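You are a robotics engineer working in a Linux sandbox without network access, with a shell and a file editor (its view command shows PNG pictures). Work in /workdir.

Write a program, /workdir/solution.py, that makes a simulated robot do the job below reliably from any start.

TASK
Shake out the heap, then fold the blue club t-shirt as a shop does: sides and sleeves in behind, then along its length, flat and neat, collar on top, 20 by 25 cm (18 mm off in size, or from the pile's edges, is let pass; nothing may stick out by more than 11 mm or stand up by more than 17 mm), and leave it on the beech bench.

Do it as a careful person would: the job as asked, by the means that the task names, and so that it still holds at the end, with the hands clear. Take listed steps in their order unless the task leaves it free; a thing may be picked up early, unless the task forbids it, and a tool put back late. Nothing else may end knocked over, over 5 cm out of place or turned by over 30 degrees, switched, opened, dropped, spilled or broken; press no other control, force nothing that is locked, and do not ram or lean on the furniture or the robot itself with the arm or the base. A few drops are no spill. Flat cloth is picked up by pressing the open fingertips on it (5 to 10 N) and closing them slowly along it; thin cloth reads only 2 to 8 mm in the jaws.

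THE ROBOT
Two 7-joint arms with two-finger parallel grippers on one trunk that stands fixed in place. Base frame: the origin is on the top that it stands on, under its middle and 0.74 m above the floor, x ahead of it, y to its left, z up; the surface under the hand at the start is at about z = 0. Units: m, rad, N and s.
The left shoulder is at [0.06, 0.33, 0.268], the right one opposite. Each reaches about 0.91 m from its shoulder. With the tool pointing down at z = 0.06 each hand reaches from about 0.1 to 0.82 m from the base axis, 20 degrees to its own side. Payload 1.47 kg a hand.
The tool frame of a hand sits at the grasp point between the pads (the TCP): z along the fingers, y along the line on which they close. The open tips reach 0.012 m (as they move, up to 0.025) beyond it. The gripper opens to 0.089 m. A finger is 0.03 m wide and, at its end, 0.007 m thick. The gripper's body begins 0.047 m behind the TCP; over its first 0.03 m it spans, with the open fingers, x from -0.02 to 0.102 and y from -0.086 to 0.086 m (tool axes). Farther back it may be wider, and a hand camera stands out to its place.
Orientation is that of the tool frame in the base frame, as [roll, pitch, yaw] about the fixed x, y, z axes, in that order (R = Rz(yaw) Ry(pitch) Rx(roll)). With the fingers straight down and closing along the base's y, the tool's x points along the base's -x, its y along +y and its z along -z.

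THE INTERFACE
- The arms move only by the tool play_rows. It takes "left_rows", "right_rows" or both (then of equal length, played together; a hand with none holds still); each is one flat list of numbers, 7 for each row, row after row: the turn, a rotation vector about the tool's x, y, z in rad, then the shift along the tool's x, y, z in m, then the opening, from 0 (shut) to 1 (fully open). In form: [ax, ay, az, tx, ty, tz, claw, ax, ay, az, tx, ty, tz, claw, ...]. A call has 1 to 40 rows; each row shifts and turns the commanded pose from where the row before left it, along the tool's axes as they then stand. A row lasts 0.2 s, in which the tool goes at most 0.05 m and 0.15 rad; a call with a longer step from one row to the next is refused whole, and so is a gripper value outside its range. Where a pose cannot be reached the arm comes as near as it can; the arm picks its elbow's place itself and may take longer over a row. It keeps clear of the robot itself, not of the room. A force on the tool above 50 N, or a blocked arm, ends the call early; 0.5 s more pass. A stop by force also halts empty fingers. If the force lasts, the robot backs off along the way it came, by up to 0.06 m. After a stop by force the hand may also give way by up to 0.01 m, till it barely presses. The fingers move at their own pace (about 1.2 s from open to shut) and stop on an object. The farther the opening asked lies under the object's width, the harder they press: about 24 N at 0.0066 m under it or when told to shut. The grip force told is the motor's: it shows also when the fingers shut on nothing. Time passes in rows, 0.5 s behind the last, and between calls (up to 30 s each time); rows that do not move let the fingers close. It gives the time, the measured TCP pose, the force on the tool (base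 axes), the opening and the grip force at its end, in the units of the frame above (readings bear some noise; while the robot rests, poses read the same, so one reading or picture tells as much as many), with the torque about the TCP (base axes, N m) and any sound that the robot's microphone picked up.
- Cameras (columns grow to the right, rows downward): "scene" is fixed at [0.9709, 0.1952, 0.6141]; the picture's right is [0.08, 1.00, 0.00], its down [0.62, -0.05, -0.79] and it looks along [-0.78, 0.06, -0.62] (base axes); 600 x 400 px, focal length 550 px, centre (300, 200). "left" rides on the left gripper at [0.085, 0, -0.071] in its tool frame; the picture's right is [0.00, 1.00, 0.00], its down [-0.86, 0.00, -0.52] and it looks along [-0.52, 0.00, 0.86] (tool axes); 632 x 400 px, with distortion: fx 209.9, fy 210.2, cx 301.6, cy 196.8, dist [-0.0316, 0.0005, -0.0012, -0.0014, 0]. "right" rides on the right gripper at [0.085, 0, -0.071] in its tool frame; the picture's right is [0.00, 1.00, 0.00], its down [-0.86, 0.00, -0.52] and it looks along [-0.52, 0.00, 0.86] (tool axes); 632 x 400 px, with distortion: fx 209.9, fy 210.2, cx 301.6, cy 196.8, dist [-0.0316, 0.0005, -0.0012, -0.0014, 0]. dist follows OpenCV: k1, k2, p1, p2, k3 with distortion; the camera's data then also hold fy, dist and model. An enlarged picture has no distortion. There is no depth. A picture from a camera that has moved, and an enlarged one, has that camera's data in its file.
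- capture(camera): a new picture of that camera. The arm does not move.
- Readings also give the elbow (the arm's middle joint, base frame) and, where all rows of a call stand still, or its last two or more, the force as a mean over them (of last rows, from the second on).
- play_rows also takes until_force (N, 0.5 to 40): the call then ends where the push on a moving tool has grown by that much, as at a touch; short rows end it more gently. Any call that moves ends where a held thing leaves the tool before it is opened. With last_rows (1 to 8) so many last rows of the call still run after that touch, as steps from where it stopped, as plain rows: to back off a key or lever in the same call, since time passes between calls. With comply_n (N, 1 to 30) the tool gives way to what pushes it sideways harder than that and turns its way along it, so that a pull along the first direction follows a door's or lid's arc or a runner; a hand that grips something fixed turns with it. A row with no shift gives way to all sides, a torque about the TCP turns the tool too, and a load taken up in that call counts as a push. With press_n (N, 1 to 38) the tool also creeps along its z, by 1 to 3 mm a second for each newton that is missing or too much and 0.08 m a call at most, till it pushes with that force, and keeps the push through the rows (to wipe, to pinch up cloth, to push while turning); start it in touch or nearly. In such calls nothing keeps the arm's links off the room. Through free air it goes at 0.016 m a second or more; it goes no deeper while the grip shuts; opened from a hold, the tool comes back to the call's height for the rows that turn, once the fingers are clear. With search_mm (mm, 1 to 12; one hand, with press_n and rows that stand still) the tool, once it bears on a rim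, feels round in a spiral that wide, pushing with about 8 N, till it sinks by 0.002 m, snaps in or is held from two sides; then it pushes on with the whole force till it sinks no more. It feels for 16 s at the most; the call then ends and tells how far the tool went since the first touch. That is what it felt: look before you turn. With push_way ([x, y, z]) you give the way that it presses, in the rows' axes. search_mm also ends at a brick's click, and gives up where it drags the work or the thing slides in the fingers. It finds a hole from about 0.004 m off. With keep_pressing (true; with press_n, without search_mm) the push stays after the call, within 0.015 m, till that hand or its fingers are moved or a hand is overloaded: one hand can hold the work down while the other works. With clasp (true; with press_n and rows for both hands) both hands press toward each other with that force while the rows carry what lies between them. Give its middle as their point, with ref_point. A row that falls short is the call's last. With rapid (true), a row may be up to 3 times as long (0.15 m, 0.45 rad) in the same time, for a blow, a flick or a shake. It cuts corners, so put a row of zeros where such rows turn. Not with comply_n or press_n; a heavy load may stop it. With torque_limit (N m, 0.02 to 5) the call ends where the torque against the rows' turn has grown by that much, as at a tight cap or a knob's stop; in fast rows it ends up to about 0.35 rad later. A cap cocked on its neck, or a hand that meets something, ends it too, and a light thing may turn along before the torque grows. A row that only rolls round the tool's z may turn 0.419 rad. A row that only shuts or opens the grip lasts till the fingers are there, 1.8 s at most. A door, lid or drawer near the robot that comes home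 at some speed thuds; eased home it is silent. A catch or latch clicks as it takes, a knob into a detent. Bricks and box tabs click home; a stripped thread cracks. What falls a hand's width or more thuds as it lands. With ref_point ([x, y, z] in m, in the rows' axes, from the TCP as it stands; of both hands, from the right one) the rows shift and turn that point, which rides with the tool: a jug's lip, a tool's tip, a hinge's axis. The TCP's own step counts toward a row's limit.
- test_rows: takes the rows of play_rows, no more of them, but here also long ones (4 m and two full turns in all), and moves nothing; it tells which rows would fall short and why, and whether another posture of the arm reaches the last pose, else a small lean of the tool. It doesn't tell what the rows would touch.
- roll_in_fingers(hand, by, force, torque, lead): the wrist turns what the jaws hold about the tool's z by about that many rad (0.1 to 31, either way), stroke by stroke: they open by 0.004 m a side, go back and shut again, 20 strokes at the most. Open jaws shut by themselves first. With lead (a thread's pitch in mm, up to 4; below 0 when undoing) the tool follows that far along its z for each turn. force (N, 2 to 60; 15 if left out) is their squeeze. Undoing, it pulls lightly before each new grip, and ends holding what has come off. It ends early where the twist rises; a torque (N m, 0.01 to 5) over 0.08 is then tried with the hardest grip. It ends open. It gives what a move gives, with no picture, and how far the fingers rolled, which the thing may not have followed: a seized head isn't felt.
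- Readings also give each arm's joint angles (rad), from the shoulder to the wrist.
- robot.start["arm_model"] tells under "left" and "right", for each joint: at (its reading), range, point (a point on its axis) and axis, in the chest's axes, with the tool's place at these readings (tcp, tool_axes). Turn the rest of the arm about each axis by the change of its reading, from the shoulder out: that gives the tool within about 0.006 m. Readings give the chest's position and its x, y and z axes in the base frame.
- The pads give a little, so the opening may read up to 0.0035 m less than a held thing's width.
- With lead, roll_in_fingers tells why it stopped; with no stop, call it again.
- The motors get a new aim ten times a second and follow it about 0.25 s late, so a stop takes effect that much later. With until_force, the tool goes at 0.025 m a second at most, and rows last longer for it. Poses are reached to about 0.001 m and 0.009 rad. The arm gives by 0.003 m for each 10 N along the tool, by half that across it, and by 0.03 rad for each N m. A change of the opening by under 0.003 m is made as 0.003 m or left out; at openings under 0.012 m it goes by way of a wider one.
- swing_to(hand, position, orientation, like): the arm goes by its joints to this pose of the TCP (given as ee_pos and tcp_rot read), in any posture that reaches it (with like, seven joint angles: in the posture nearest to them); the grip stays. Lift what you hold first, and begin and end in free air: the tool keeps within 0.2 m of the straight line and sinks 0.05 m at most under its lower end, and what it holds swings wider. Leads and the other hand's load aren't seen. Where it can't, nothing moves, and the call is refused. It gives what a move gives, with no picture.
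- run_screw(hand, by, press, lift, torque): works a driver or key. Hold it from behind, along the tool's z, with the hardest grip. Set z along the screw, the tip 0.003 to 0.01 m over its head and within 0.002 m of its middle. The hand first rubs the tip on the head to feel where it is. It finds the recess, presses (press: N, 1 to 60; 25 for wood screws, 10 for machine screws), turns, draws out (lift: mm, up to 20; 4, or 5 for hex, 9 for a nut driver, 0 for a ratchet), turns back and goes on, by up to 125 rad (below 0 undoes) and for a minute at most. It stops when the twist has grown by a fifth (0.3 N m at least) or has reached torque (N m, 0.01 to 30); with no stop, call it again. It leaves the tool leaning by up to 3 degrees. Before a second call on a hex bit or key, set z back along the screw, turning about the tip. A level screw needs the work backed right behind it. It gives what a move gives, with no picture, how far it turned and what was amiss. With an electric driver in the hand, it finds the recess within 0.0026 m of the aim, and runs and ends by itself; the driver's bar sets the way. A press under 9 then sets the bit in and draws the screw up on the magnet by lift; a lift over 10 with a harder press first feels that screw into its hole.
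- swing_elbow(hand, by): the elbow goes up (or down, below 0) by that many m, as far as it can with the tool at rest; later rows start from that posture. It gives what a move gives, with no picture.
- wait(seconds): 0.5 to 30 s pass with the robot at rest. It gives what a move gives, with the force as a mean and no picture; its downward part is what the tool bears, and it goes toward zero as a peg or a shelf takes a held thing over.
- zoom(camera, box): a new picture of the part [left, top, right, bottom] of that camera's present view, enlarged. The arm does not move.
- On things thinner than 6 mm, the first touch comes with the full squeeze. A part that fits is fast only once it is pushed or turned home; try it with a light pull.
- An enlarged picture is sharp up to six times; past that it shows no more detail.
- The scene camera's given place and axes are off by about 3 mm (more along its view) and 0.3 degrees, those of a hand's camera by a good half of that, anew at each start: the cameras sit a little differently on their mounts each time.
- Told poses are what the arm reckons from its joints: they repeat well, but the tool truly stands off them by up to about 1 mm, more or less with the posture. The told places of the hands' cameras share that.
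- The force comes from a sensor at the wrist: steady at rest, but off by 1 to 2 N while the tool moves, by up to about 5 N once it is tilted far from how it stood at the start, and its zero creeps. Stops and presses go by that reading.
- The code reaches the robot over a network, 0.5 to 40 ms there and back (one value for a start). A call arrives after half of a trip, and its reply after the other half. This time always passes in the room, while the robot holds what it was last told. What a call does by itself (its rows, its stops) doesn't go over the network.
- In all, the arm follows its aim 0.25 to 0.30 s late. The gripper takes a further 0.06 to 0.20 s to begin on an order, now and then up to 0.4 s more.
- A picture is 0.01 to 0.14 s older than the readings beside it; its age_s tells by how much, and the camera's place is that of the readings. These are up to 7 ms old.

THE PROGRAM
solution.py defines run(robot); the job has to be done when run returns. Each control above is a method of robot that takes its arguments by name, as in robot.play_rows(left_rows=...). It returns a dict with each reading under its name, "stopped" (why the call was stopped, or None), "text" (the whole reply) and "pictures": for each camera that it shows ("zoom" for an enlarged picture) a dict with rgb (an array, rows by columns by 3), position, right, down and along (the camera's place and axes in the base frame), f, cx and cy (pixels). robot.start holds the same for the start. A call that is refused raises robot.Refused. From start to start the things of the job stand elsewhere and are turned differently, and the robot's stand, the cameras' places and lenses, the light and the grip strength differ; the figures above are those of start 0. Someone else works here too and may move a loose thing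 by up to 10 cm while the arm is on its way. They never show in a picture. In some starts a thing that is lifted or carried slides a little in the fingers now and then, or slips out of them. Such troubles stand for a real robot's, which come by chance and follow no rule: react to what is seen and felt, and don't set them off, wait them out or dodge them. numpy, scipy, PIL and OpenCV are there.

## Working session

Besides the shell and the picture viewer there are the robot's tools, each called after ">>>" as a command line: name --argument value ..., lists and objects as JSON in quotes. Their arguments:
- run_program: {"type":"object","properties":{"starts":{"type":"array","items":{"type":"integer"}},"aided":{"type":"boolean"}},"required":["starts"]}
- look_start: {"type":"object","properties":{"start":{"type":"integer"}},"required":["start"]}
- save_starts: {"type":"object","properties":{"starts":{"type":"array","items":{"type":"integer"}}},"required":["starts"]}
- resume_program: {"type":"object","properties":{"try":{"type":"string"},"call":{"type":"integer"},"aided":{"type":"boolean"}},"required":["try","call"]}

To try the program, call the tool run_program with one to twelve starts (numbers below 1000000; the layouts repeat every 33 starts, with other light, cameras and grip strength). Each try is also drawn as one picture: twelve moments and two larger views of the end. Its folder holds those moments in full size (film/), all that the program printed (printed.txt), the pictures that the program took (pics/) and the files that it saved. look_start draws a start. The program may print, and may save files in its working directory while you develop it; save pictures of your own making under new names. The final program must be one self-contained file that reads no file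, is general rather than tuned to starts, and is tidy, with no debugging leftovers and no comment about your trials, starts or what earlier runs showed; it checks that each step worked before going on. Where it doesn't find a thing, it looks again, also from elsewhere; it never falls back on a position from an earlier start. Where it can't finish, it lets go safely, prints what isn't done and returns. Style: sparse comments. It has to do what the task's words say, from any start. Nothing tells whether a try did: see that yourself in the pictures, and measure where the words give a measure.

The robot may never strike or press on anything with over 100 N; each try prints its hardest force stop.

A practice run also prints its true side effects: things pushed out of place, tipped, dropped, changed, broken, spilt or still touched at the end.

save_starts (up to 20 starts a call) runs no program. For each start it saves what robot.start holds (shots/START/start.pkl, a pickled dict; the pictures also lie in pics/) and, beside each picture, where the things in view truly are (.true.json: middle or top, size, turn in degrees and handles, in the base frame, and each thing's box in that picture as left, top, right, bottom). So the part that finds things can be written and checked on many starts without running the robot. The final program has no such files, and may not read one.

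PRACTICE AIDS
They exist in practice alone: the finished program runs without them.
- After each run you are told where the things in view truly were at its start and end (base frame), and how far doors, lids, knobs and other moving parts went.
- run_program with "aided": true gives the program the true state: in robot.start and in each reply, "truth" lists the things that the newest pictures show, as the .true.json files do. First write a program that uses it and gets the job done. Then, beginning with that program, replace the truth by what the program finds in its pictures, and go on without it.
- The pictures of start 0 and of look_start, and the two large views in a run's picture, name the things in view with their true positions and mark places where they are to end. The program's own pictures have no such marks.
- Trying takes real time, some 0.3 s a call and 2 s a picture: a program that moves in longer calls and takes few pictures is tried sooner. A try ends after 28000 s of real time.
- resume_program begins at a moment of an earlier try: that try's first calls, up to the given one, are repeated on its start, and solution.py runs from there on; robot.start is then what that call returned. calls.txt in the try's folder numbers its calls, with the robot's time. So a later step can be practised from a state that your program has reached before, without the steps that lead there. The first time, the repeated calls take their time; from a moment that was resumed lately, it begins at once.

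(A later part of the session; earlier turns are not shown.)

```bash
cd /workdir && cat src/d_ops.py src/e_main.py
```

```text
PRESS = 7
# Poses of the left hand from which the bench is viewed; the right hand mirrors them.
SURVEYS = np.array([[pose((0.3, 0.15), 0.48, 0, (0.28, 0), 1), pose((0.42, 0.27), 0.48, 0, (0.45, 0), 1),
                     pose((0.28, 0.59), 0.46, 0.5, (0.1, 0.15), 1)],
                    [pose((0.36, 0.42), 0.48, 0.3, (0.4, 0.2), 1), pose((0.32, 0.2), 0.48, 0, (0, 0), 1),
                     pose((0.45, 0.15), 0.42, -0.4, (0.5, -0.2), 1)]])


def resting(hand, turn=0.25):
    return pose(SHOULDER[hand] + 0.36 * way(turn * SIDE[hand]), 0.33, turn * SIDE[hand], claw=1)


class Handler:
    """Looks at the shirt, picks it up and puts it down."""

    def __init__(self, robot):
        self.arms = Arms(robot)
        self.bench, self.spot, self.held, self.barred = None, None, [], set()
        self.mishaps = Trouble, robot.Refused, ValueError, IndexError, cv2.error

    def survey(self):
        """Maps the bench and finds the shirt on it, from further places if need be."""
        pics = []
        for views in SURVEYS:
            for p in views:
                self.go({h: p * [1, s, 1, s, 1, s, 1] for h, s in SIDE.items()})
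                pics += [self.arms.picture(h) for h in HANDS]
            try:
                self.bench = Bench(pics, self.bench)
            except Trouble:
                continue
            self.spot = self.bench.grid.points()[self.bench.shirt].mean(0)
            return
        raise Stuck("the shirt is not to be seen on the bench")

    def view(self, hand):
        out = self.spot - SHOULDER[hand]
        xy = SHOULDER[hand] + unit(out) * np.clip(norm(out) - 0.03, 0.34, 0.52)
        if norm(xy) < 0.24:
            xy = np.array([np.sqrt(0.24 ** 2 - xy[1] ** 2), xy[1]])
        sight = self.spot - xy - 0.06 * unit(out)
        lean = 0.3 * unit(out) + unit(sight) * np.arctan2(norm(sight), 0.63)
        self.go({other(hand): resting(other(hand)), hand: pose(xy, 0.51, heading(out), lean, 1)})
        return self.arms.picture(hand)

    def go(self, goals):
        travel = self.arms.travel
        return travel(goals) or travel({h: resting(h) for h in HANDS}) and travel(goals)

    def rest(self):
        try:
            self.go({h: resting(h) for h in HANDS})
        except Trouble:
            self.recover()

    def look(self):
        """Views the whole shirt from above with one hand, the other standing aside."""
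        arms, grid = self.arms, Grid(*WORLD, 0.004)
        if self.spot is None:
            self.survey()
        for _ in range(3):
            hand = min(HANDS, key=lambda h: abs(norm(self.spot - SHOULDER[h]) - 0.47))
            whole, self.spot = self.view(hand), None
            found = Shape.find(whole, grid)
            xy, near = grid.points()[found], morph(found, cv2.MORPH_DILATE, 3)
            self.spot = (xy.min(0) + xy.max(0)) / 2
            cut = near & (sample(past_fingers(whole), grid.pixels(whole)) == 0)
            if cut.sum() < 8:
                break
            note("  cut off", cut.sum())  # dev
            self.spot += 0.05 * unit(grid.points()[cut].mean(0) - self.spot)
        pixels = grid.pixels(whole)[near]
        low, size, tile = pixels.min(0), np.ptp(pixels, axis=0), np.array([142, 90])
        count = np.ceil((size - 6) / (tile - 6)).astype(int)
        tiles = []
        for index in np.ndindex(*count):
            corner = low + size / 2 - tile / 2 + (index - (count - 1) / 2) * (tile - 6)
            corner = np.clip(corner, 0, np.array(whole["rgb"].shape[1::-1]) - tile)
            if ((pixels > corner + 3) & (pixels < corner + tile - 3)).all(1).any():
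                tiles.append(arms.zoom(hand, [*corner, *(corner + tile)]))
        shape = Shape(whole, tiles)
        self.looks = getattr(self, "looks", 0) + 1  # dev
        pickle.dump((whole, tiles, getattr(arms, "truth", None)), open(f"look{self.looks:02d}.pkl", "wb"))  # dev
        note("LOOK", self.looks, arms.state["clock"], hand, "area", shape.area, [{k: v for k, v in t.items() if k in ("lies_open", "top_z", "own_corners", "neck") or k == "centre" and "tub" in t["name"]} for t in getattr(arms, "truth", [])])  # dev
        if self.bench.tub_moved([whole, arms.picture(other(hand))]):
            self.survey()
        return shape

    def inspect(self, up):
        """Measures the pile from two places side by side close over it, or else from the usual view."""
        arms, rim = self.arms, np.c_[self.spot + 0.18 * way(np.arange(12) * np.pi / 6), np.full(12, 0.02)]
        for hand in sorted(HANDS, key=lambda h: abs(norm(self.spot - SHOULDER[h]) - 0.55)):
            out = unit(self.spot - SHOULDER[hand])
            xy = SHOULDER[hand] + out * np.clip(norm(self.spot - SHOULDER[hand]) - 0.05, 0.3, 0.68)
            first, second = (pose(xy + s * SIDE[hand] * perp(out), 0.3, heading(out), 0.3 * out, 1) for s in (0.06, -0.06))
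            if (knock(self.bench, np.array([first, second])).any()
                    or not self.go({other(hand): resting(other(hand), 0.9), hand: first}) or not arms.can({hand: [second]})):
                continue
            whole = arms.picture(hand)
            pair = [arms.zoom(hand, framing(whole, rim))]
            arms.move({hand: [second]})
            pair.append(arms.zoom(hand, framing(arms.picture(hand), rim)))
            self.piles = getattr(self, "piles", 0) + 1  # dev
            pickle.dump((whole, pair, up, getattr(arms, "truth", None)), open(f"pile{self.piles:02d}.pkl", "wb"))  # dev
            note("INSPECT", self.piles, arms.state["clock"], hand, [(t["top_z"], norm(np.diff(np.array(t["corners"])[:3, :2], axis=0)).round(3).tolist(), t["corners"], t["own_corners"], t["neck"]) for t in getattr(arms, "truth", []) if "neck" in t])  # dev
            return Pile(Shape(whole, pair, 0.012), up, pair)
        return Pile(self.look(), up)

    def poise(self, ways):
        """Takes the hands over their first poses; gives the ways as the arms can go them from there, or None."""
        for turned in turn_wrists(self.bench, ways)[:2]:
            goals = {h: resting(h, 0.9) for h in HANDS if h not in turned} | hovers(self.bench, part(turned, 0))
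            key = np.round([*goals.values(), *part(turned, -1).values()], 2).tobytes()
            if key in self.barred:
                continue
            self.barred.add(key)
            if self.go(goals) and self.arms.can({h: [lifted(w[0], w[0][2] + 0.04), *w] for h, w in turned.items()}):
                self.barred.remove(key)
                return turned

    def pinch(self, poses, grips, firm=EMPTY):
        """Presses the fingers on the cloth and shuts them; a hand that gathers too little tries again beside that place."""
        arms, weak = self.arms, list(poses)
        for aside, dip in ((0, 0), (-0.008, 0.08), (0.007, 0.04)):
            starts = {h: poses[h] + np.r_[aside * grips[h].ridge, 0, 0, dip * unit(grips[h].shift), 0] for h in weak}
            if aside:
                arms.move({h: [lifted(arms.pose(h), 0.014, p[6])] * 2 for h, p in starts.items()})
            arms.move({h: [lifted(p, p[2] + 0.04), p] for h, p in starts.items()})
            count = 1 + int(max(norm(g.shift) for g in grips.values()) / 0.0072)
            paths = {}
            for hand in weak:
                p = arms.pose(hand)
                paths[hand] = [p] * 4 + [pose(p[:2] + t * grips[hand].shift, p[2], p[3], p[4:6], (1 - t) * p[6])
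                                         for t in np.linspace(0, 1, count + 1)[1:]]
            arms.play(paths, press_n=PRESS)
            note("  gaps", [round(1e3 * arms.gap(h), 1) for h in poses])  # dev
            weak = [h for h in weak if arms.gap(h) < (min(firm, 0.0015) if aside else firm)]
            if not weak:
                return
        raise Trouble("the fingers are empty")

    def check_hold(self, hands):
        if min(self.arms.gap(h) for h in hands) < EMPTY:
            raise Trouble("the fingers are empty")

    def withdraw(self, ways):
        """Goes the last of their ways with the fingers empty, and from there up into free air."""
        ways = {h: [*w, lifted(w[-1], w[-1][2] + 0.06)] for h, w in ways.items()}
        clear = hovers(self.bench, part(ways, -1))
        try:
            self.arms.move({h: [*w, clear[h]] for h, w in ways.items()})
        except Trouble:
            if any(self.arms.pose(h)[2] < CLEAR_Z - 0.04 for h in ways):
                raise

    def release(self, hands, wipe=np.zeros(2), claw=OPEN):
        """Opens the fingers, drawing them along wipe so that the pinched ridge lies down, and lifts them clear."""
        ways = {}
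        for hand in hands:
            p = self.arms.pose(hand)
            z = max(p[2], 0.025 * norm(p[4:6]) + 0.006)
            ways[hand] = [pose(p[:2] + t * wipe, z, p[3], p[4:6], claw) for t in ((0.1, 0.3, 0.65, 1) if wipe.any() else (0,))]
            ways[hand].append(lifted(ways[hand][-1], z + 0.015))
        self.withdraw(ways)

    def shake(self, ways, count):
        def jolts(top):
            low = lifted(top, top[2] - 0.09)
            return [top] + [low, low, top, top] * count

        self.arms.move({h: [*w, *jolts(w[-1])] for h, w in ways.items()}, 0.091)

    @staticmethod
    def cone_way(hand, start, place):
        yaw = heading(place.trail) + np.pi * round((start[3] - heading(place.trail)) / np.pi)
        shaken = placed(place, 0, 0.35)
        toward = shaken - start[:2]
        points = [start, airborne(hand, start[:2] + unit(toward) * min(0.1, norm(toward)), max(start[2], 0.25), start[3]),
                  airborne(hand, shaken, CONE + 0.04, yaw)]
        return points + [airborne(hand, placed(place, 0, behind), z, yaw) for behind, z in CONE_PATH]

    def lay_cone(self, hand, points):
        self.shake({hand: points[1:3]}, 2)
        self.check_hold([hand])
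        self.arms.move({hand: points[3:]}, 0.06)
        self.release([hand])
        self.spot, self.held = (points[3][:2] + points[-1][:2]) / 2, [points[-1][:2]]

    def cone(self, hold, place):
        """Lifts the shirt by one point, shakes it out and trails it along the bench; False if out of reach."""
        (hand, start), = pinch_poses(self.bench, hold.grips)[0].items()
        ways = self.poise({hand: self.cone_way(hand, start, place)})
        if ways:
            self.pinch(part(ways, 0), hold.grips)
            self.lay_cone(hand, ways[hand])
        return bool(ways)

    @staticmethod
    def carry_ways(hold, place, starts, width):
        """The hands' ways from their pinches: up, over to where the cloth is shaken, and down along the hold's path."""
        before, after = (wrap(heading(line) - np.pi / 2) for line in (hold.line, place.across))
        top, turn, shaken = hold.path[0][1], after - before, placed(place, 0, hold.path[0][1] / 2)
        middle = (starts["left"][:2] + starts["right"][:2]) / 2
        ways = {}
        for hand, path in hold.paths(width).items():
            steps = [(middle + share * (shaken - middle) + SIDE[hand] * width / 2 * perp(way(before + turn * share)), z, share)
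                     for share, z in ((0.05, top / 2), (0.45, top + 0.02), (0.73, top + 0.03), (1, top + 0.04))]
            steps += [(placed(place, across, behind), z, 1) for across, behind, z in path]
            poses = [airborne(hand, xy, z, starts[hand][3] + turn * share) for xy, z, share in steps]
            ways[hand] = [starts[hand]] + [lifted(p, max(p[2], 0.005 + 0.025 * norm(p[4:6]))) for p in poses]
        return ways

    def carry(self, hold, place):
        """Lifts the shirt by two points, shakes it out and lays it down at the place; False if out of reach."""
        arms, starts = self.arms, pinch_poses(self.bench, hold.grips)[0]
        span = hold.span if hold.taut else norm(starts["left"][:2] - starts["right"][:2]) + 0.003
        reached = self.poise(self.carry_ways(hold, place, starts, span))
        if not reached:
            return False

        def spanning(width):
            ways = self.carry_ways(hold, place, starts, width)
            return {h: [np.r_[p[:3], q[3], p[4:]] for p, q in zip(ways[h], reached[h])] for h in HANDS}

        self.pinch(part(reached, 0), hold.grips)
        width = min(span, norm(hold.line)) - 0.015 if hold.taut else span
        arms.move(part(spanning(width), slice(1, 5)), 0.08 if hold.taut else 0.045)
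        if hold.taut:
            apart = place.across * (span + 0.07 - width) / 2
            arms.move({h: [arms.pose(h) + np.r_[SIDE[h] * apart, np.zeros(5)]] for h in HANDS}, 0.005, until_force=2.5)
            width = norm(arms.pose("left")[:2] - arms.pose("right")[:2]) - 0.016
            note("  taut", hold.span, norm(hold.line), width + 0.016)  # dev
        ways = spanning(width)
        self.shake(part(ways, slice(4, 5)), hold.shakes)
        self.check_hold(HANDS)
        arms.picture("scene")  # dev
        arms.move({h: [w[5], *w[5:]] for h, w in ways.items()}, 0.045 if hold.taut else 0.035)
        if not hold.taut: [arms.picture(c) for c in ("scene", "left", "right")]  # dev
        self.release(HANDS, -hold.wipe * place.trail)
        self.spot, self.held = placed(place, 0, hold.path[0][1] / 2), [w[-1][:2] for w in ways.values()]
        return True

    def flip(self, fold, plan):
        """Carries an edge over its fold and strokes it flat; False if out of reach."""
        arms, ways = self.arms, self.poise(plan.ways)
        if not ways:
            return False
        self.pinch(part(ways, 0), plan.grips, fold.firm)
        [arms.picture(c) for c in ("left", "right")]  # dev
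        ways = {h: [lifted(p, claw=0) for p in w[1:]] for h, w in ways.items()}
        if fold.kind == "half":
            arms.move(part(ways, slice(3)), 0.025)
            self.check_hold(HANDS)
            arms.picture("scene")  # dev
            seen = [xy for xy in (hem_middle(arms.picture(h), fold.hem, fold.toward) for h in HANDS) if xy is not None]
            hem = np.mean(seen or [fold.hem], 0)
            ways = {h: [fold.following(p, hem) for p in w[3:]] for h, w in ways.items()}
        arms.move(part(ways, slice(-1)), 0.025)
        [arms.picture(c) for c in ("scene", "left", "right")]  # dev
        ahead = np.r_[0.006 * fold.toward, 0, 0, 0, 0, LOOSE]
        strokes = {h: np.linspace(*w[-2:], 4) + ahead for h, w in ways.items()}
        arms.move(part(strokes, slice(1)))
        self.withdraw(part(strokes, slice(1, None)))
        self.spot = fold.hem - LENGTH / 2 * fold.toward if fold.kind == "half" else self.spot + 0.08 * fold.toward
        self.held = []
        return True

    def pat(self, pile, spots):
        """Presses the pile flat with the fingertips at these spots, in as few goes as the hands' reach allows."""
        plans = []
        for hand, (ridge, dislike) in itertools.product(HANDS, ((pile.right, 0), (pile.up, 0.01))):
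            poses, cost = upright(self.bench, {hand: (spots, 0.006, ridge)})
            if cost.max() < 0.12:
                plans.append((cost.mean() + dislike, hand, poses[hand]))
        for _, hand, poses in sorted(plans, key=lambda plan: plan[0]):
            ways = self.poise({hand: [lifted(p, p[2] + 0.012 * norm(p[4:6]), LOOSE) for p in poses]})
            if ways:
                note("PAT", hand, poses[:, :2])  # dev
                return self.withdraw({hand: [lifted(p, z) for p in ways[hand] for z in (0.06, 0.02, None, None, 0.06)]})
        note("  no pat", spots)  # dev
        if len(spots) > 1:
            for some in np.array_split(spots, 2):
                self.pat(pile, some)

    def drag_tub(self, hand, first, last):
        arms = self.arms
        arms.move({hand: [lifted(first, 0.11)]})
        if arms.move({hand: [first]}, 0.01, until_force=5):
            raise Trouble("the tub's wall is not between the fingers")
        arms.play({hand: [lifted(first, claw=0)]})
        self.check_hold([hand])
        self.bench.tub_home = self.bench.tub_home or self.bench.tub
        arms.move({hand: [last]}, 0.025)
        self.release([hand], claw=0.6)

    def slide_tub(self, goals, worth):
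        """Slides the tub by its wall to the goal that is worth most, and maps the bench anew."""
        plans = []
        for cost, hand, first, last in plan_tub(self.bench, goals) if len(goals) else ():
            cost = cost - worth
            plans.append((cost.min(), hand, [lifted(first, claw=0.6), last[cost.argmin()]]))
        try:
            for cost, hand, points in sorted(plans, key=lambda plan: plan[0])[:8]:
                note("  slide", cost, hand, *points)  # dev
                ways = self.poise({hand: points})
                if ways and abs(ways[hand][1][3] - ways[hand][0][3]) < 0.05:
                    if not self.bench.tub_moved([self.arms.picture(h) for h in HANDS]):
                        self.drag_tub(hand, *ways[hand])
                    break
        except self.mishaps as mishap:
            note("TROUBLE", str(mishap), traceback.format_exc())  # dev
            self.recover()
        self.survey()

    def recover(self):
        """Puts down whatever is still held, and takes the hands clear."""
        arms = self.arms
        holding = [h for h in HANDS if arms.claw[h] < 0.1 and arms.gap(h) > EMPTY and arms.pose(h)[2] > 0.12]
        keeper = max(holding, key=arms.gap, default=None)
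        try:
            self.release([h for h in HANDS if h != keeper])
            if keeper:
                arms.travel({other(keeper): resting(other(keeper), 0.9)})
                for place in plan_cone(self.bench, keeper, HANDS):
                    points = self.cone_way(keeper, arms.pose(keeper), place)
                    if knock(self.bench, np.array(points[1:])).max() < 0.01 and arms.can({keeper: points[1:]}):
                        return self.lay_cone(keeper, points)
                arms.move({keeper: [airborne(keeper, WORK_SPOT, z, arms.pose(keeper)[3]) for z in (0.45, 0.12)]})
                self.release([keeper])
        except self.mishaps as mishap:
            note("recover:", str(mishap), traceback.format_exc())  # dev
            arms.open_hands()


CRAMPED = 0.06       # cost of the best folding site beyond which the tub is in the way
MOST_MOVES = 60
ONE_FOLDING = 12     # moves that starting afresh may take


class Folder(Handler):
    """Decides from each look what to do next."""

    def __init__(self, robot):
        super().__init__(robot)
        self.sites = self.tee = self.pile = None
        self.done, self.failed, self.slides = [None], [], 0

    def survey(self):
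        super().survey()
        self.sites = None

    def make_room(self):
        """Finds where the folds can be made, sliding the tub aside if there is no such place."""
        if self.bench is None:
            self.survey()
        while self.sites is None:
            self.sites = fold_sites(self.bench)
            bench = self.bench
            home = bench.tub_home or bench.tub
            if min(self.sites.values()) > CRAMPED and bench.tub and norm(bench.tub[0] - home[0]) < 0.04 and self.slides < 3:
                self.slides += 1
                goals = bench.tub_places()
                self.slide_tub(goals, dot(goals, unit(home[0] - WORK_SPOT)))

    def restore_tub(self):
        """Slides the tub back if it was moved; tells whether it is in its place."""
        home = self.bench and self.bench.tub_home
        if not home:
            return True
        self.survey()
        for _ in range(4):
            if self.bench.tub is None:
                self.survey()
                continue
            off, goals = norm(self.bench.tub[0] - home[0]), self.bench.tub_places(self.pile)
            goals = goals[norm(goals - home[0]) < off - 0.012]
            if off < 0.025 or not len(goals):
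                break
            self.slide_tub(goals, -10 * norm(goals - home[0]))
        return bool(self.bench.tub) and norm(self.bench.tub[0] - home[0]) < 0.045

    def repeats(self, *kinds):
        return len(list(itertools.takewhile(lambda kind: kind in kinds, self.done[::-1])))

    def detour(self, site):
        """What folding at this site costs over the best one, counted in moves."""
        return 30 * (self.sites[site] - min(self.sites.values()))

    def identify(self, shape):
        """How the shirt lies, if that can be told."""
        if self.done[-1] in ("first", "second"):
            tee = self.tee.snug(shape)
            tee.rate(shape)
            note("  expected", tee.score, tee.spill, tee.front)  # dev
            if tee.spill < 0.006:
                return tee
        if self.done[-1] not in ("cone", None) and shape.area > 0.07:
            tee = recognise(shape)
            note("  tee", tee.score, tee.front, tee.printed * 1e3)  # dev
            if tee.score > 0.6:
                return tee

    def folds(self, shape, tee):
        """The folds that the shirt is ready for, best first."""
        if not tee or len(self.failed) >= 6:
            return []
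        if self.done[-1] in ("first", "second") and self.repeats("second") < 3:
            flips = half_folds(shape, self.tee.up) or second_sides(shape, self.tee)
            if flips:
                return sorted(flips, key=lambda flip: flip.strain(self.bench))
        holds = [hold for side in (tee, tee.other_side()) if tee.front for hold in first_sides(shape, side)]
        note("  first", *[(hold.site, round(self.detour(hold.site), 2), round(float(pinch_poses(self.bench, hold.grips)[1]), 3)) for hold in holds])  # dev
        return [hold for hold in sorted(holds, key=lambda hold: self.sites[hold.site])
                if self.detour(hold.site) < 1.2 and pinch_poses(self.bench, hold.grips)[1] < 0.07]

    def side_holds(self, shape, tee):
        """Holds by one side, each with the number of moves that the job is then likely to take."""
        doubt = np.interp(tee.score, (0.6, 0.85), (1, 0)) * (self.done[-1] not in ("first", "second"))
        doubt += 0.7 * over(self.repeats("side", "first"), 2)
        for side in (tee, tee.other_side()):
            for (a, hem), (b, top) in itertools.product(*side_anchors(shape, side)):
                stale = sum(norm(grip.xy - xy) < 0.04 for grip in (hem, top) for xy in self.held) * (self.done[-1] == "side")
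                risk = 2 * (1 - min(a, b)) + 0.5 * (1 - max(a, b)) + 12 * abs(hem.own[0] - top.own[0]) + 0.35 * stale
                for pair, swap in itertools.product(((hem, top), (top, hem)), (False, True)):
                    hold = SideHold(*pair, side, swap)
                    hand, turn = hold.site
                    ahead = min(self.detour((hand, turn)), 1 + self.detour((hand, -turn)), 2.5)
                    if min(a, b) > 0.25 and norm(hold.line) > 0.15:
                        yield 4 + ahead + doubt + risk, hold

    def blind_holds(self, shape):
        """Holds by corners, the farther from where the shirt last hung the better."""
        corners, held = shape.corners, self.held
        if len(held) == 2:
            depths = [abs(dot(c.xy - held[0], perp(unit(held[0] - held[1])))) for c in corners]
        else:
            depths = [norm(c.xy - (held[0] if held else shape.middle)) for c in corners]
        ends = [min(corners, key=lambda c: norm(c.xy - xy)) for xy in held]
        for corner, depth in zip(corners, depths):
            stale = 1 - (depth / max(depths)) ** 3 * np.interp(corner.turn, (0.6, 1.5), (0.7, 1))
            for hand in HANDS:
                yield 6.5 + stale, Cone(hand, corner_grip(corner))
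            for end, s in itertools.product(ends, (1, -1)):
                span = norm(corner.xy - end.xy)
                if len(held) == 1:
                    moves = 5.3 + np.interp(span, (0.3, 0.4, 0.5), (9, 2.2, 0))
                else:
                    moves = 5.9 + np.interp(span, (0.15, 0.28, 0.38, 0.5), (9, 0, 0, 0.3)) + 20 * over(0.17, depth) + 0.4 * (self.repeats("blind") - 1)
                if moves < 8:
                    yield moves + 2 * stale, BlindHold(*(corner_grip(c) for c in (corner, end)[::s]))

    def spreads(self, shape, tee):
        """The holds that may open the shirt further, most promising first."""
        queue, laying = [], {}
        for moves, hold in [*self.blind_holds(shape), *(self.side_holds(shape, tee) if tee else ())]:
            cost = pinch_poses(self.bench, hold.grips)[1]
            tried = sum(norm(g.xy - xy) < 0.015 for g in hold.grips.values() for xy in self.failed)
            if cost < (0.25 if hold.kind == "cone" else 0.1):
                queue.append((moves + 15 * cost + 0.6 * tried + 1.5 * bool(tee and hold.kind != "side"), hold))
        while queue:
            queue.sort(key=lambda option: option[0] + 6 * laying.get(option[1].sort, 0))
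            hold = queue[0][1]
            if hold.sort in laying:
                note("  option", hold.sort, float(queue[0][0]), float(laying[hold.sort]), *[x for g in hold.grips.values() for x in (g.xy, g.own)])  # dev
                yield queue.pop(0)[1]
            else:
                laying[hold.sort] = hold.plans(self.bench)[0].cost
                note("    planned", hold.sort, float(queue[0][0]), float(laying[hold.sort]))  # dev

    def attempt(self, hold):
        """Makes a move at the first of its places that the arms can reach; False if there is none."""
        make = self.flip if isinstance(hold, Flip) else self.cone if isinstance(hold, Cone) else self.carry
        for plan in hold.plans(self.bench)[:3]:
            note("  try", hold.kind, float(plan.cost), getattr(hold, "pull", ""), *(plan[1:] if isinstance(plan, Place) else [x for w in plan.ways.values() for x in (w[0], w[-1])]))  # dev
            try:
                made = make(hold, plan)
            except Trouble:
                self.failed += [g.xy for g in getattr(plan, "grips", hold.grips).values()]
                raise
            if made:
                note("DID", hold.kind, self.arms.state["clock"])  # dev
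                if hold.kind == "first":
                    self.tee = hold.laid(plan)
                self.done, self.failed = self.done + [hold.kind], []
                return True
        return False

    def act(self, shape):
        """Makes the next fold, or else the best move toward it."""
        self.make_room()
        self.pile, tee = None, self.identify(shape)
        folds = self.folds(shape, tee)
        if any(map(self.attempt, folds)):
            return
        if folds:
            fold = folds[0]
            self.bench.shunned.append(self.tee if isinstance(fold, Flip) else fold.laid(fold.plans(self.bench)[0]))
            self.sites = fold_sites(self.bench)
        if not any(map(self.attempt, itertools.islice(self.spreads(shape, tee), 14))):
            raise Trouble("no part of the shirt is within reach")

    def finish(self):
        """Pats the pile flat, unless it is past mending; gives its worst measure as a share of what is let pass."""
        while True:
            pile = self.pile = self.inspect(-self.tee.up)
            pats, self.spot = self.repeats("pat"), pile.middle
            spoilt = pile.off_size > 0.035 or pile.proud.max() > 0.025 or np.abs(pile.collar).max() > 0.026
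            with_ends = pats == 0 or pats == 2 and pile.size[1] < LENGTH - 0.008
            if spoilt or pats == 4 or pats > 1 and not with_ends and pile.rise.max() < 0.012:
                break
            self.done.append("pat")
            self.pat(pile, pile.humps(with_ends))
        self.side_views()  # dev
        return pile.flaw()

    def side_views(self):  # dev
        pic = self.arms.picture("scene")  # dev
        c = np.clip(project(pic, np.r_[self.spot, 0]), (105, 70), (495, 330))  # dev
        self.arms.zoom("scene", [*(c - (105, 70)), *(c + (105, 70))])  # dev

    def work(self):
        """Spreads and folds the shirt until its pile is neat; False if it never is."""
        for moves_left in range(MOST_MOVES, 0, -1):
            try:
                self.make_room()
                shape = self.look()
                if self.done[-1] in ("half", "pat"):
                    flaw = self.finish()
                    note("GOOD" if flaw < 0.9 else "BAD", flaw)  # dev
                    if time.time() - T0 > LIMIT - 1500: moves_left = 0  # dev
                    if flaw < 0.9 or moves_left < ONE_FOLDING:
                        return flaw < 1
                    self.done.append("rejected")
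                    continue
                if self.done[-1] in ("first", "second"): self.side_views()  # dev
                if time.time() - T0 > LIMIT + 900 * (self.done[-1] in ("first", "second")): break  # dev
                self.act(shape)
            except self.mishaps as mishap:
                note("TROUBLE", str(mishap), "" if isinstance(mishap, Trouble) else traceback.format_exc())  # dev
                self.recover()
        return False


LIMIT = 7000  # dev
def run(robot):
    folder = Folder(robot)
    try:
        if not folder.work():
            print("Not done: the shirt is not folded neatly.")
        if not folder.restore_tub():
            print("Not done: the tub is not back in its place.")
    except (Stuck, *folder.mishaps) as reason:
        note("STUCK", traceback.format_exc())  # dev
        print(f"Not done: {reason}.")
        folder.recover()
    folder.rest()
```

```bash
cd /workdir && cat src/c_hold.py
```

```text
EMPTY = 0.0007       # jaws narrower than this hold nothing
OPEN = 0.5           # opening from which a pinch closes
LOOSE = 0.18         # opening at which the fingers stroke an edge flat
CREST = 0.018        # height of the pinched ridge over the fingertips
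HEM_EDGE, TOP_EDGE = np.array([0.112, 0]), np.array([0.112, 0.463])
INSET = np.array([0, 0.016])
Plan = namedtuple("Plan", "cost grips ways")


class Grip:
    """A pinch at xy that raises a ridge along the given direction; the hand drifts by shift as it closes."""

    def __init__(self, xy, ridge, shift=(0, 0), own=None, claw=OPEN):
        self.xy, self.ridge, self.shift, self.own, self.claw = xy, ridge, np.array(shift, float), own, claw


def corner_grip(corner, own=None):
    return Grip(corner.xy - 0.019 * corner.out, corner.out, -0.007 * corner.out, own)


def pinch_poses(bench, grips):
    poses, cost = upright(bench, {h: (g.xy, 0.008, g.ridge) for h, g in grips.items()})
    return {h: lifted(p + bite(p), claw=grips[h].claw) for h, p in poses.items()}, cost


class Flip:
    """Two pinches on an edge, carried over a fold while the rest stays on the bench, and then stroked flat."""

    nip, tucked = 0.03, 0.034   # cloth that a pinch gathers, and how far from the edge it ends
    dip, firm = 0.0, EMPTY      # tilt that lowers the outer finger, and the least gap of a sound hold

    def __init__(self, edges, toward, arcs, stroke, sink=0.0):
        self.toward, half = toward, self.nip / 2
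        outward = perp(toward) * col(np.sign(dot(edges[0] - edges[1], perp(toward))))
        self.grips = [Grip(edge + (self.tucked - half) * toward, s * outward, half * toward, claw=self.nip / 0.089)
                      for edge, s in zip(edges, (1, -1))]
        self.paths = [[(0, 0.008)] + [(half + x, z) for x, z in (*arc, (arc[-1][0] + stroke, arc[-1][1] - sink))]
                      for arc in arcs]

    def dealt(self, bench, steps):
        """For both ways of dealing out the hands: the strain at these steps, the grips, and each hand's poses."""
        for order in (HANDS, HANDS[::-1]):
            found = [upright(bench, {h: (g.xy + col(path[i][0]) * self.toward, path[i][1], g.ridge)
                                     for h, g, path in zip(order, self.grips, self.paths)}, 0.02) for i in steps]
            ways = {h: np.array([poses[h] for poses, _ in found]) for h in HANDS}
            cost = sum(np.min([awkwardness(bench, h, w + [0, 0, 0, turn, 0, 0, 0]) for turn in self.turns], 0) for h, w in ways.items())
            yield Plan(cost + sum(f[1] for f in found), dict(zip(order, self.grips)), ways)

    def strain(self, bench):
        return np.min([plan.cost for plan in self.dealt(bench, self.telling)], 0)

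    def reaching(self, hand, p):
        """The pose, leaning across the ridge too if the arm would otherwise be stretched."""
        options = p + col([0, 0.15, -0.15, 0.3, -0.3, 0.45, -0.45]) * np.r_[np.zeros(4), self.toward, 0]
        return options[np.argmin(over(arm_points(hand, options)[1], ARM - 0.005))]

    def plans(self, bench):
        steps = range(len(self.paths[0]))
        found = sorted(self.dealt(bench, steps), key=lambda plan: plan.cost)
        for plan, hand in itertools.product(found, HANDS):
            first, *rest = (p + bite(plan.ways[hand][0]) for p in plan.ways[hand])
            rest = [self.reaching(hand, lifted(p, p[2] + 0.012 * norm(p[4:6]))) for p in rest]
            plan.ways[hand] = [first + np.r_[np.zeros(4), self.dip * self.toward, self.nip / 0.089], *rest]
        return [plan for plan in found if plan.cost < 0.08 * len(steps)]


class SecondSide(Flip):
    """The side that still lies open goes over the fold line, by its hem corner and its sleeve."""
    kind, telling, turns = "second", (0, -1), (0, np.pi)

    def __init__(self, edges, fold, toward):
        radii = [dot(fold - edge, toward) - self.tucked for edge in edges]
        arcs = [[(x * radius, z * radius + low * x / 2) for x, z in ((0.4, 0.45), (1, 0.85), (1.6, 0.5), (2, 0))]
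                for radius, low in zip(radii, (0.014, 0.018))]
        super().__init__(edges, toward, arcs, 0.045)


class HalfFold(Flip):
    """The shoulders rise and draw back by pull, so that the hem slides after them, and then go down on the hem."""
    kind, telling, turns = "half", (0, 2, -2, -1), (0,)
    nip, tucked, dip, firm = 0.045, 0.049, 0.1, 0.0026
    PULLS = (0, 0.05, 0.1)

    def __init__(self, edges, hem, collar, toward, pull):
        self.root, self.pull = (edges[0] + edges[1]) / 2 + self.tucked * toward, pull
        self.hem = hem - (0.105 + pull) * toward
        end = dot(self.hem - self.root, toward) - dot(self.root - collar, toward) - 0.012
        arc = [(0, 0.1), (-pull, 0.23), (end - 0.2, 0.2), (end - 0.09, 0.125), (end - 0.03, 0.06), (end, 0.03)]
        super().__init__(edges, toward, [arc, arc], 0.07, 0.007)

    def strain(self, bench):
        pile = np.array([self.hem + u * perp(self.toward) - v * self.toward
                         for u in np.linspace(-0.1, 0.1, 5) for v in np.linspace(0, 0.24, 5)])
        taken = bench.in_tubs_place(pile).max(0)
        lacking = over(0.012, bench.room(pile)).max(0)
        return super().strain(bench) + 0.1 * self.pull + 0.3 * over(taken, 0) + 4 * over(taken, 0.02) + 2 * lacking

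    def following(self, p, hem):
        """The pose moved and turned along with the hem, which has slid to where it is seen."""
        turn = wrap(heading(hem - self.root) - heading(self.hem - self.root))
        return pose(hem + (p[:2] - self.hem) @ np.array([way(turn), perp(way(turn))]), p[2], p[3] + turn, p[4:6])


class Cone:
    """One pinch to hang the shirt from."""
    kind = "cone"

    def __init__(self, hand, grip):
        self.hand, self.grips = hand, {hand: grip}
        self.sort = self.kind, hand

    def plans(self, bench):
        return plan_cone(bench, self.hand, HANDS)


class Hold:
    """Two pinches and how the cloth is to be laid down, in (toward the left hand, behind the hands)."""
    taut, shakes, wipe, sides, farthest = True, 2, 0.0, (1, -1), {}

    def __init__(self, left, right):
        self.grips = {"left": left, "right": right}
        self.line = left.xy - right.xy
        self.span = norm(self.line)

    def plans(self, bench):
        return plan_lay(bench, self)

    def paths(self, width):
        """For each hand its steps as (across, behind, height); neither goes farther back than its cloth needs."""
        behind, z = np.array(self.path).T
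        behind = {h: np.minimum(behind, self.farthest.get(h, 1)) for h in HANDS}
        half = np.sqrt(width ** 2 - (behind["left"] - behind["right"]) ** 2) / 2
        return {h: np.c_[SIDE[h] * half, behind[h], z] for h in HANDS}

    def swept(self):
        """Where the hanging cloth comes down to the height of things on the bench."""
        left, right = (path[::-1] for path in self.paths(self.span).values())
        points = []
        for across, drop, _ in self.cloth:
            line = right + (left - right) * (0.5 + across / self.span)
            points.append((across, np.interp(drop + TUB_Z, line[:, 2], line[:, 1])))
        return points


class BlindHold(Hold):
    """By two corners of unknown kind."""
    kind = sort = "blind"

    def __init__(self, left, right):
        super().__init__(left, right)
        self.span = min(self.span + 0.02, 0.54)
        self.drop = np.interp(self.span, (0.32, 0.5), (0.43, 0.32))
        self.path = trailing(self.drop, 0.07)
        self.cloth = [(x * np.interp(b, (0, 1), (self.span / 2 + 0.02, 0.15)), b * self.drop, 1 - 0.5 * b)
                      for x in (-1, -0.5, 0, 0.5, 1) for b in (0, 0.33, 0.67, 1)]

    def look_ahead(self, places):
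        for s in (1, -1):
            ends = [placed(places, s * self.span / 2, 0), placed(places, -s * 0.1, 0.25)]
            places.cost += 0.6 * pinch_strain(places.bench, *ends[::s], unit(ends[0] - ends[1]))


class SideHold(Hold):
    """By the hem and the shoulder of one side, to lay the shirt front up with the other side trailing flat.

    With swap it is laid so that the hands can change ends for the next hold."""
    kind, front, drag = "side", True, 0.08

    def __init__(self, left, right, tee, swap=False):
        super().__init__(left, right)
        self.span, self.middle = norm(left.own - right.own), (left.own + right.own) / 2
        across = unit(left.own - right.own)
        self.axes = np.array([across, perp(across) * np.sign(across[1])])
        self.collar_hand = HANDS[bool(across[1] < 0) != swap]
        self.path = trailing(self.local(TEE)[:, 1].max(), self.drag)
        z = np.clip(self.local(HEM * [-1, 1])[1] + 0.03, self.path[1][1], self.path[0][1])
        behind = np.interp(z, *np.array(self.path)[::-1].T[::-1])
        self.path.insert(1, (behind, z))
        self.farthest = {HANDS[bool(across[1] > 0)]: behind}
        body = [(u, v, 0.7) for u in (-0.177, -0.09, 0, 0.12) for v in (0, 0.12, 0.24, 0.35, 0.47)]
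        sleeve = [(-u, v, 0.4) for u, v in (CUFF, SLEEVE, (0.22, 0.4))]
        self.cloth = [(*self.local((u, v)), weight) for u, v, weight in body + sleeve]
        same_face = 1 if dot(perp(-tee.right), self.line) > 0 else -1
        self.sides = [same_face if tee.front == self.front else -same_face]
        self.site = self.collar_hand, -self.sides[0] if swap else self.sides[0]
        self.sort = self.site, swap

    def local(self, uv):
        return (np.array(uv) - self.middle) @ self.axes.T - [0, CREST]

    def laid(self, place):
        """The shirt as it will lie, with the trailing side as its right."""
        hem, up, right = (placed(place, *self.local(uv)) for uv in ((0, 0), (0, 1), (-1, 0)))
        return Tee(hem, up - hem, right - hem, self.front)

    def look_ahead(self, places):
        tee = self.laid(places)
        ends = [tee.at(TOP_EDGE - INSET), tee.at(HEM_EDGE + INSET)]
        places.cost += 3 * pinch_strain(places.bench, *ends[::SIDE[self.collar_hand]], tee.up)


class FirstSide(SideHold):
    """By the ends of a fold line, to lay the shirt front down with that side lying folded on its back."""
    kind, taut, shakes, wipe, front, drag = "first", False, 1, 0.03, False, 0.06

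    def __init__(self, left, right, tee):
        super().__init__(left, right, tee)
        self.path[-1] = (0, 0.01)

    def look_ahead(self, places):
        bench, tee = places.bench, self.laid(places)
        for failed in bench.shunned:
            places.cost += 0.05 * np.exp(-((norm(tee.hem - failed.hem) + 0.3 * norm(tee.up - failed.up)) / 0.06) ** 2)
        edges = [tee.at(HEM + [0, 0.02]), tee.at(SLEEVE)]
        places.cost += 1.5 * SecondSide(edges, tee.at((WIDTH / 2, 0)), -tee.right).strain(bench)
        places.keep(1800)
        tee = self.laid(places)
        strip = [tee.at((u, 0.473)) for u in (-0.08, 0.08)], tee.hem, tee.at((0, COLLAR[1])), -tee.up
        places.cost += 1.5 * np.min([HalfFold(*strip, pull).strain(bench) for pull in HalfFold.PULLS], 0)


def fold_sites(bench):
    """What the whole fold would cost, for each hand at the collar and each way of laying the first side."""
    costs = {}
    for hand, s in itertools.product(HANDS, (1, -1)):
        tee = Tee(np.zeros(2), np.array([0, 1.0]), np.array([s, 0.0]), True)
        ends = [Grip(tee.at(own), tee.up, own=own) for own in (TOP_EDGE - INSET, HEM_EDGE + INSET)]
        hold = FirstSide(*ends[::SIDE[hand]], tee)
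        costs[hold.site] = plan_lay(bench, hold)[0].cost
    note("SITES", {k: round(float(v), 3) for k, v in costs.items()})  # dev
    return costs


def edge_anchor(shape, tee, own):
    """How surely the seen outline runs along the flat shirt's hem or shoulder at own, and a pinch there."""
    part = np.argsort(norm(TEE_RING - own))[:7]
    weight, seen = tee.match(shape, part, 0.016)
    up = np.array([0, 1 if own[1] > 0.2 else -1])
    out = tee.turned(up)
    point = tee.at(own) + out * np.median(dot(seen - tee.at(TEE_RING[part]), out))
    return np.mean(weight), Grip(point - INSET[1] * out, out, own=own - INSET * up)


def corner_anchor(shape, tee, own):
    """How well a seen corner matches that one of the flat shirt, and a pinch there."""
    out = unit(own - [0, 0.2])

    def match(corner):
        return np.exp(-(norm(corner.xy - tee.at(own)) / 0.085) ** 2 - (1 - dot(corner.out, tee.turned(out))) ** 2 / 0.3)

    corner = max(shape.corners, key=match)
    return match(corner), corner_grip(corner, own - 0.019 * out)


def side_anchors(shape, tee):
    """The likeliest pinches at the hem and at the shoulder of the shirt's right side, as (sureness, grip)."""
    def best(anchors, shares):
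        return sorted(((share * sure, grip) for (sure, grip), share in zip(anchors, shares)), key=lambda a: -a[0])[:3]

    hem = [edge_anchor(shape, tee, np.array([u, 0])) for u in (0.075, 0.1, 0.125, 0.15)] + [corner_anchor(shape, tee, HEM)]
    top = [edge_anchor(shape, tee, np.array([u, np.interp(u, (0.066, SEAM[0], SLEEVE[0]), (0.478, SEAM[1], SLEEVE[1]))]))
           for u in (0.075, 0.1, 0.135, 0.18)] + [corner_anchor(shape, tee, SLEEVE)]
    return best(hem, (0.8, 1, 0.97, 0.9, 0.85)), best(top, (0.85, 1, 0.95, 0.75, 0.45))


def flat_side(shape, tee):
    """The outline fitted to the hem, side and shoulder on its right, and how well each of them fits."""
    u, v = TEE_RING.T
    stretches = ((v < 0.002) & (u > -0.03), (np.abs(u - HEM[0]) < 0.002) & (v < 0.27), (v > 0.43) & (u > -0.03) & (u < 0.18))
    snug = tee.snug(shape, np.any(stretches, 0), (0.02, 0.015, 0.01, 0.008, 0.008))
    fits = [snug.match(shape, part, 0.008)[0].mean() for part in stretches]
    note("  flat side", np.array(fits))  # dev
    return snug, np.array(fits)


def first_sides(shape, tee):
    """The holds at the fold line of the right side, if that side lies flat and square with the lettering."""
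    tee, fits = flat_side(shape, tee)
    if len(shape.white) < 20 or not 0.055 < np.percentile(tee.own(shape.white)[:, 0], 98) < 0.1:
        return []
    sure, grips = zip(*(edge_anchor(shape, tee, own) for own in (HEM_EDGE, TOP_EDGE)))
    note("  fold line", np.array(sure))  # dev
    return [FirstSide(*grips[::s], tee) for s in (1, -1) if (fits > [0.75, 0.8, 0.45]).all() and min(sure) > 0.75]


def second_sides(shape, tee):
    """The fold of the open side, if the first side lies straight and the open one flat."""
    tee, fits = flat_side(shape, tee)
    own, out = tee.own(shape.outline), shape.out @ np.array([tee.right, tee.up]).T
    folded = own[(own[:, 0] < -0.05) & (own[:, 1] > 0.03) & (own[:, 1] < 0.43)]
    if fits.min() < 0.4 or len(folded) < 100:
        return []
    slope, offset = np.polyfit(folded[:, 1], folded[:, 0], 1)
    wavy = np.abs(folded[:, 0] - offset - slope * folded[:, 1]).max()
    ends = offset + slope * np.array([0, TOP_EDGE[1]])
    spill = -TEE_GRID.at(TEE_DEPTH, own).min()
    sleeve = np.argmax(own[:, 0] - 0.5 * np.abs(own[:, 1] - SLEEVE[1]))
    note("FIRST", fits, wavy, ends, spill, own[sleeve])  # dev
    if wavy > 0.012 or np.abs(ends + WIDTH / 2).max() > 0.019 or np.ptp(ends) > 0.024 or own[sleeve, 0] < 0.2:
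        return []
    side = own[(out[:, 0] > 0.7) & (own[:, 0] > 0.13) & (np.abs(own[:, 1] - 0.03) < 0.02), 0]
    edges = [tee.at((np.median(side) if len(side) else HEM[0], 0.02)), shape.outline[sleeve] - 0.004 * tee.right]
    toward = -unit(tee.turned((1, -slope)))
    return [SecondSide(edges, tee.at((offset, 0)) - (WIDTH - 0.003) * toward, toward)]


def half_folds(shape, up):
    """The folds along the length, if the side folds have left a neat strip."""
    box = Box(shape, up)
    own = box.outline
    note("STRIP", box.size, box.proud, box.filled, [np.round([own[m, 0].min(), own[m, 0].max()], 3).tolist() for m in (np.abs(own[:, 1] - v) < 0.02 for v in (-0.2, -0.1, 0, 0.1, 0.19)) if m.any()])  # dev
    if abs(box.size[0] - WIDTH) > 0.014 or box.size[1] < 0.46 or max(box.proud[0], box.proud[2]) > 0.012:
        return []
    top = own[own[:, 1] > box.size[1] / 2 - 0.06]
    sides = own[np.abs(own[:, 1] - box.size[1] / 2 + 0.055) < 0.015, 0]
    edges = [box.at(u, top[np.argsort(np.abs(top[:, 0] - u))[:5], 1].max())
             for u in (sides.min() + 0.022, sides.max() - 0.022)]
    hem, collar = box.at(0, -box.size[1] / 2), box.at(0, top[:, 1].max())
    return [HalfFold(edges, hem, collar, -box.up, pull) for pull in HalfFold.PULLS]
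```

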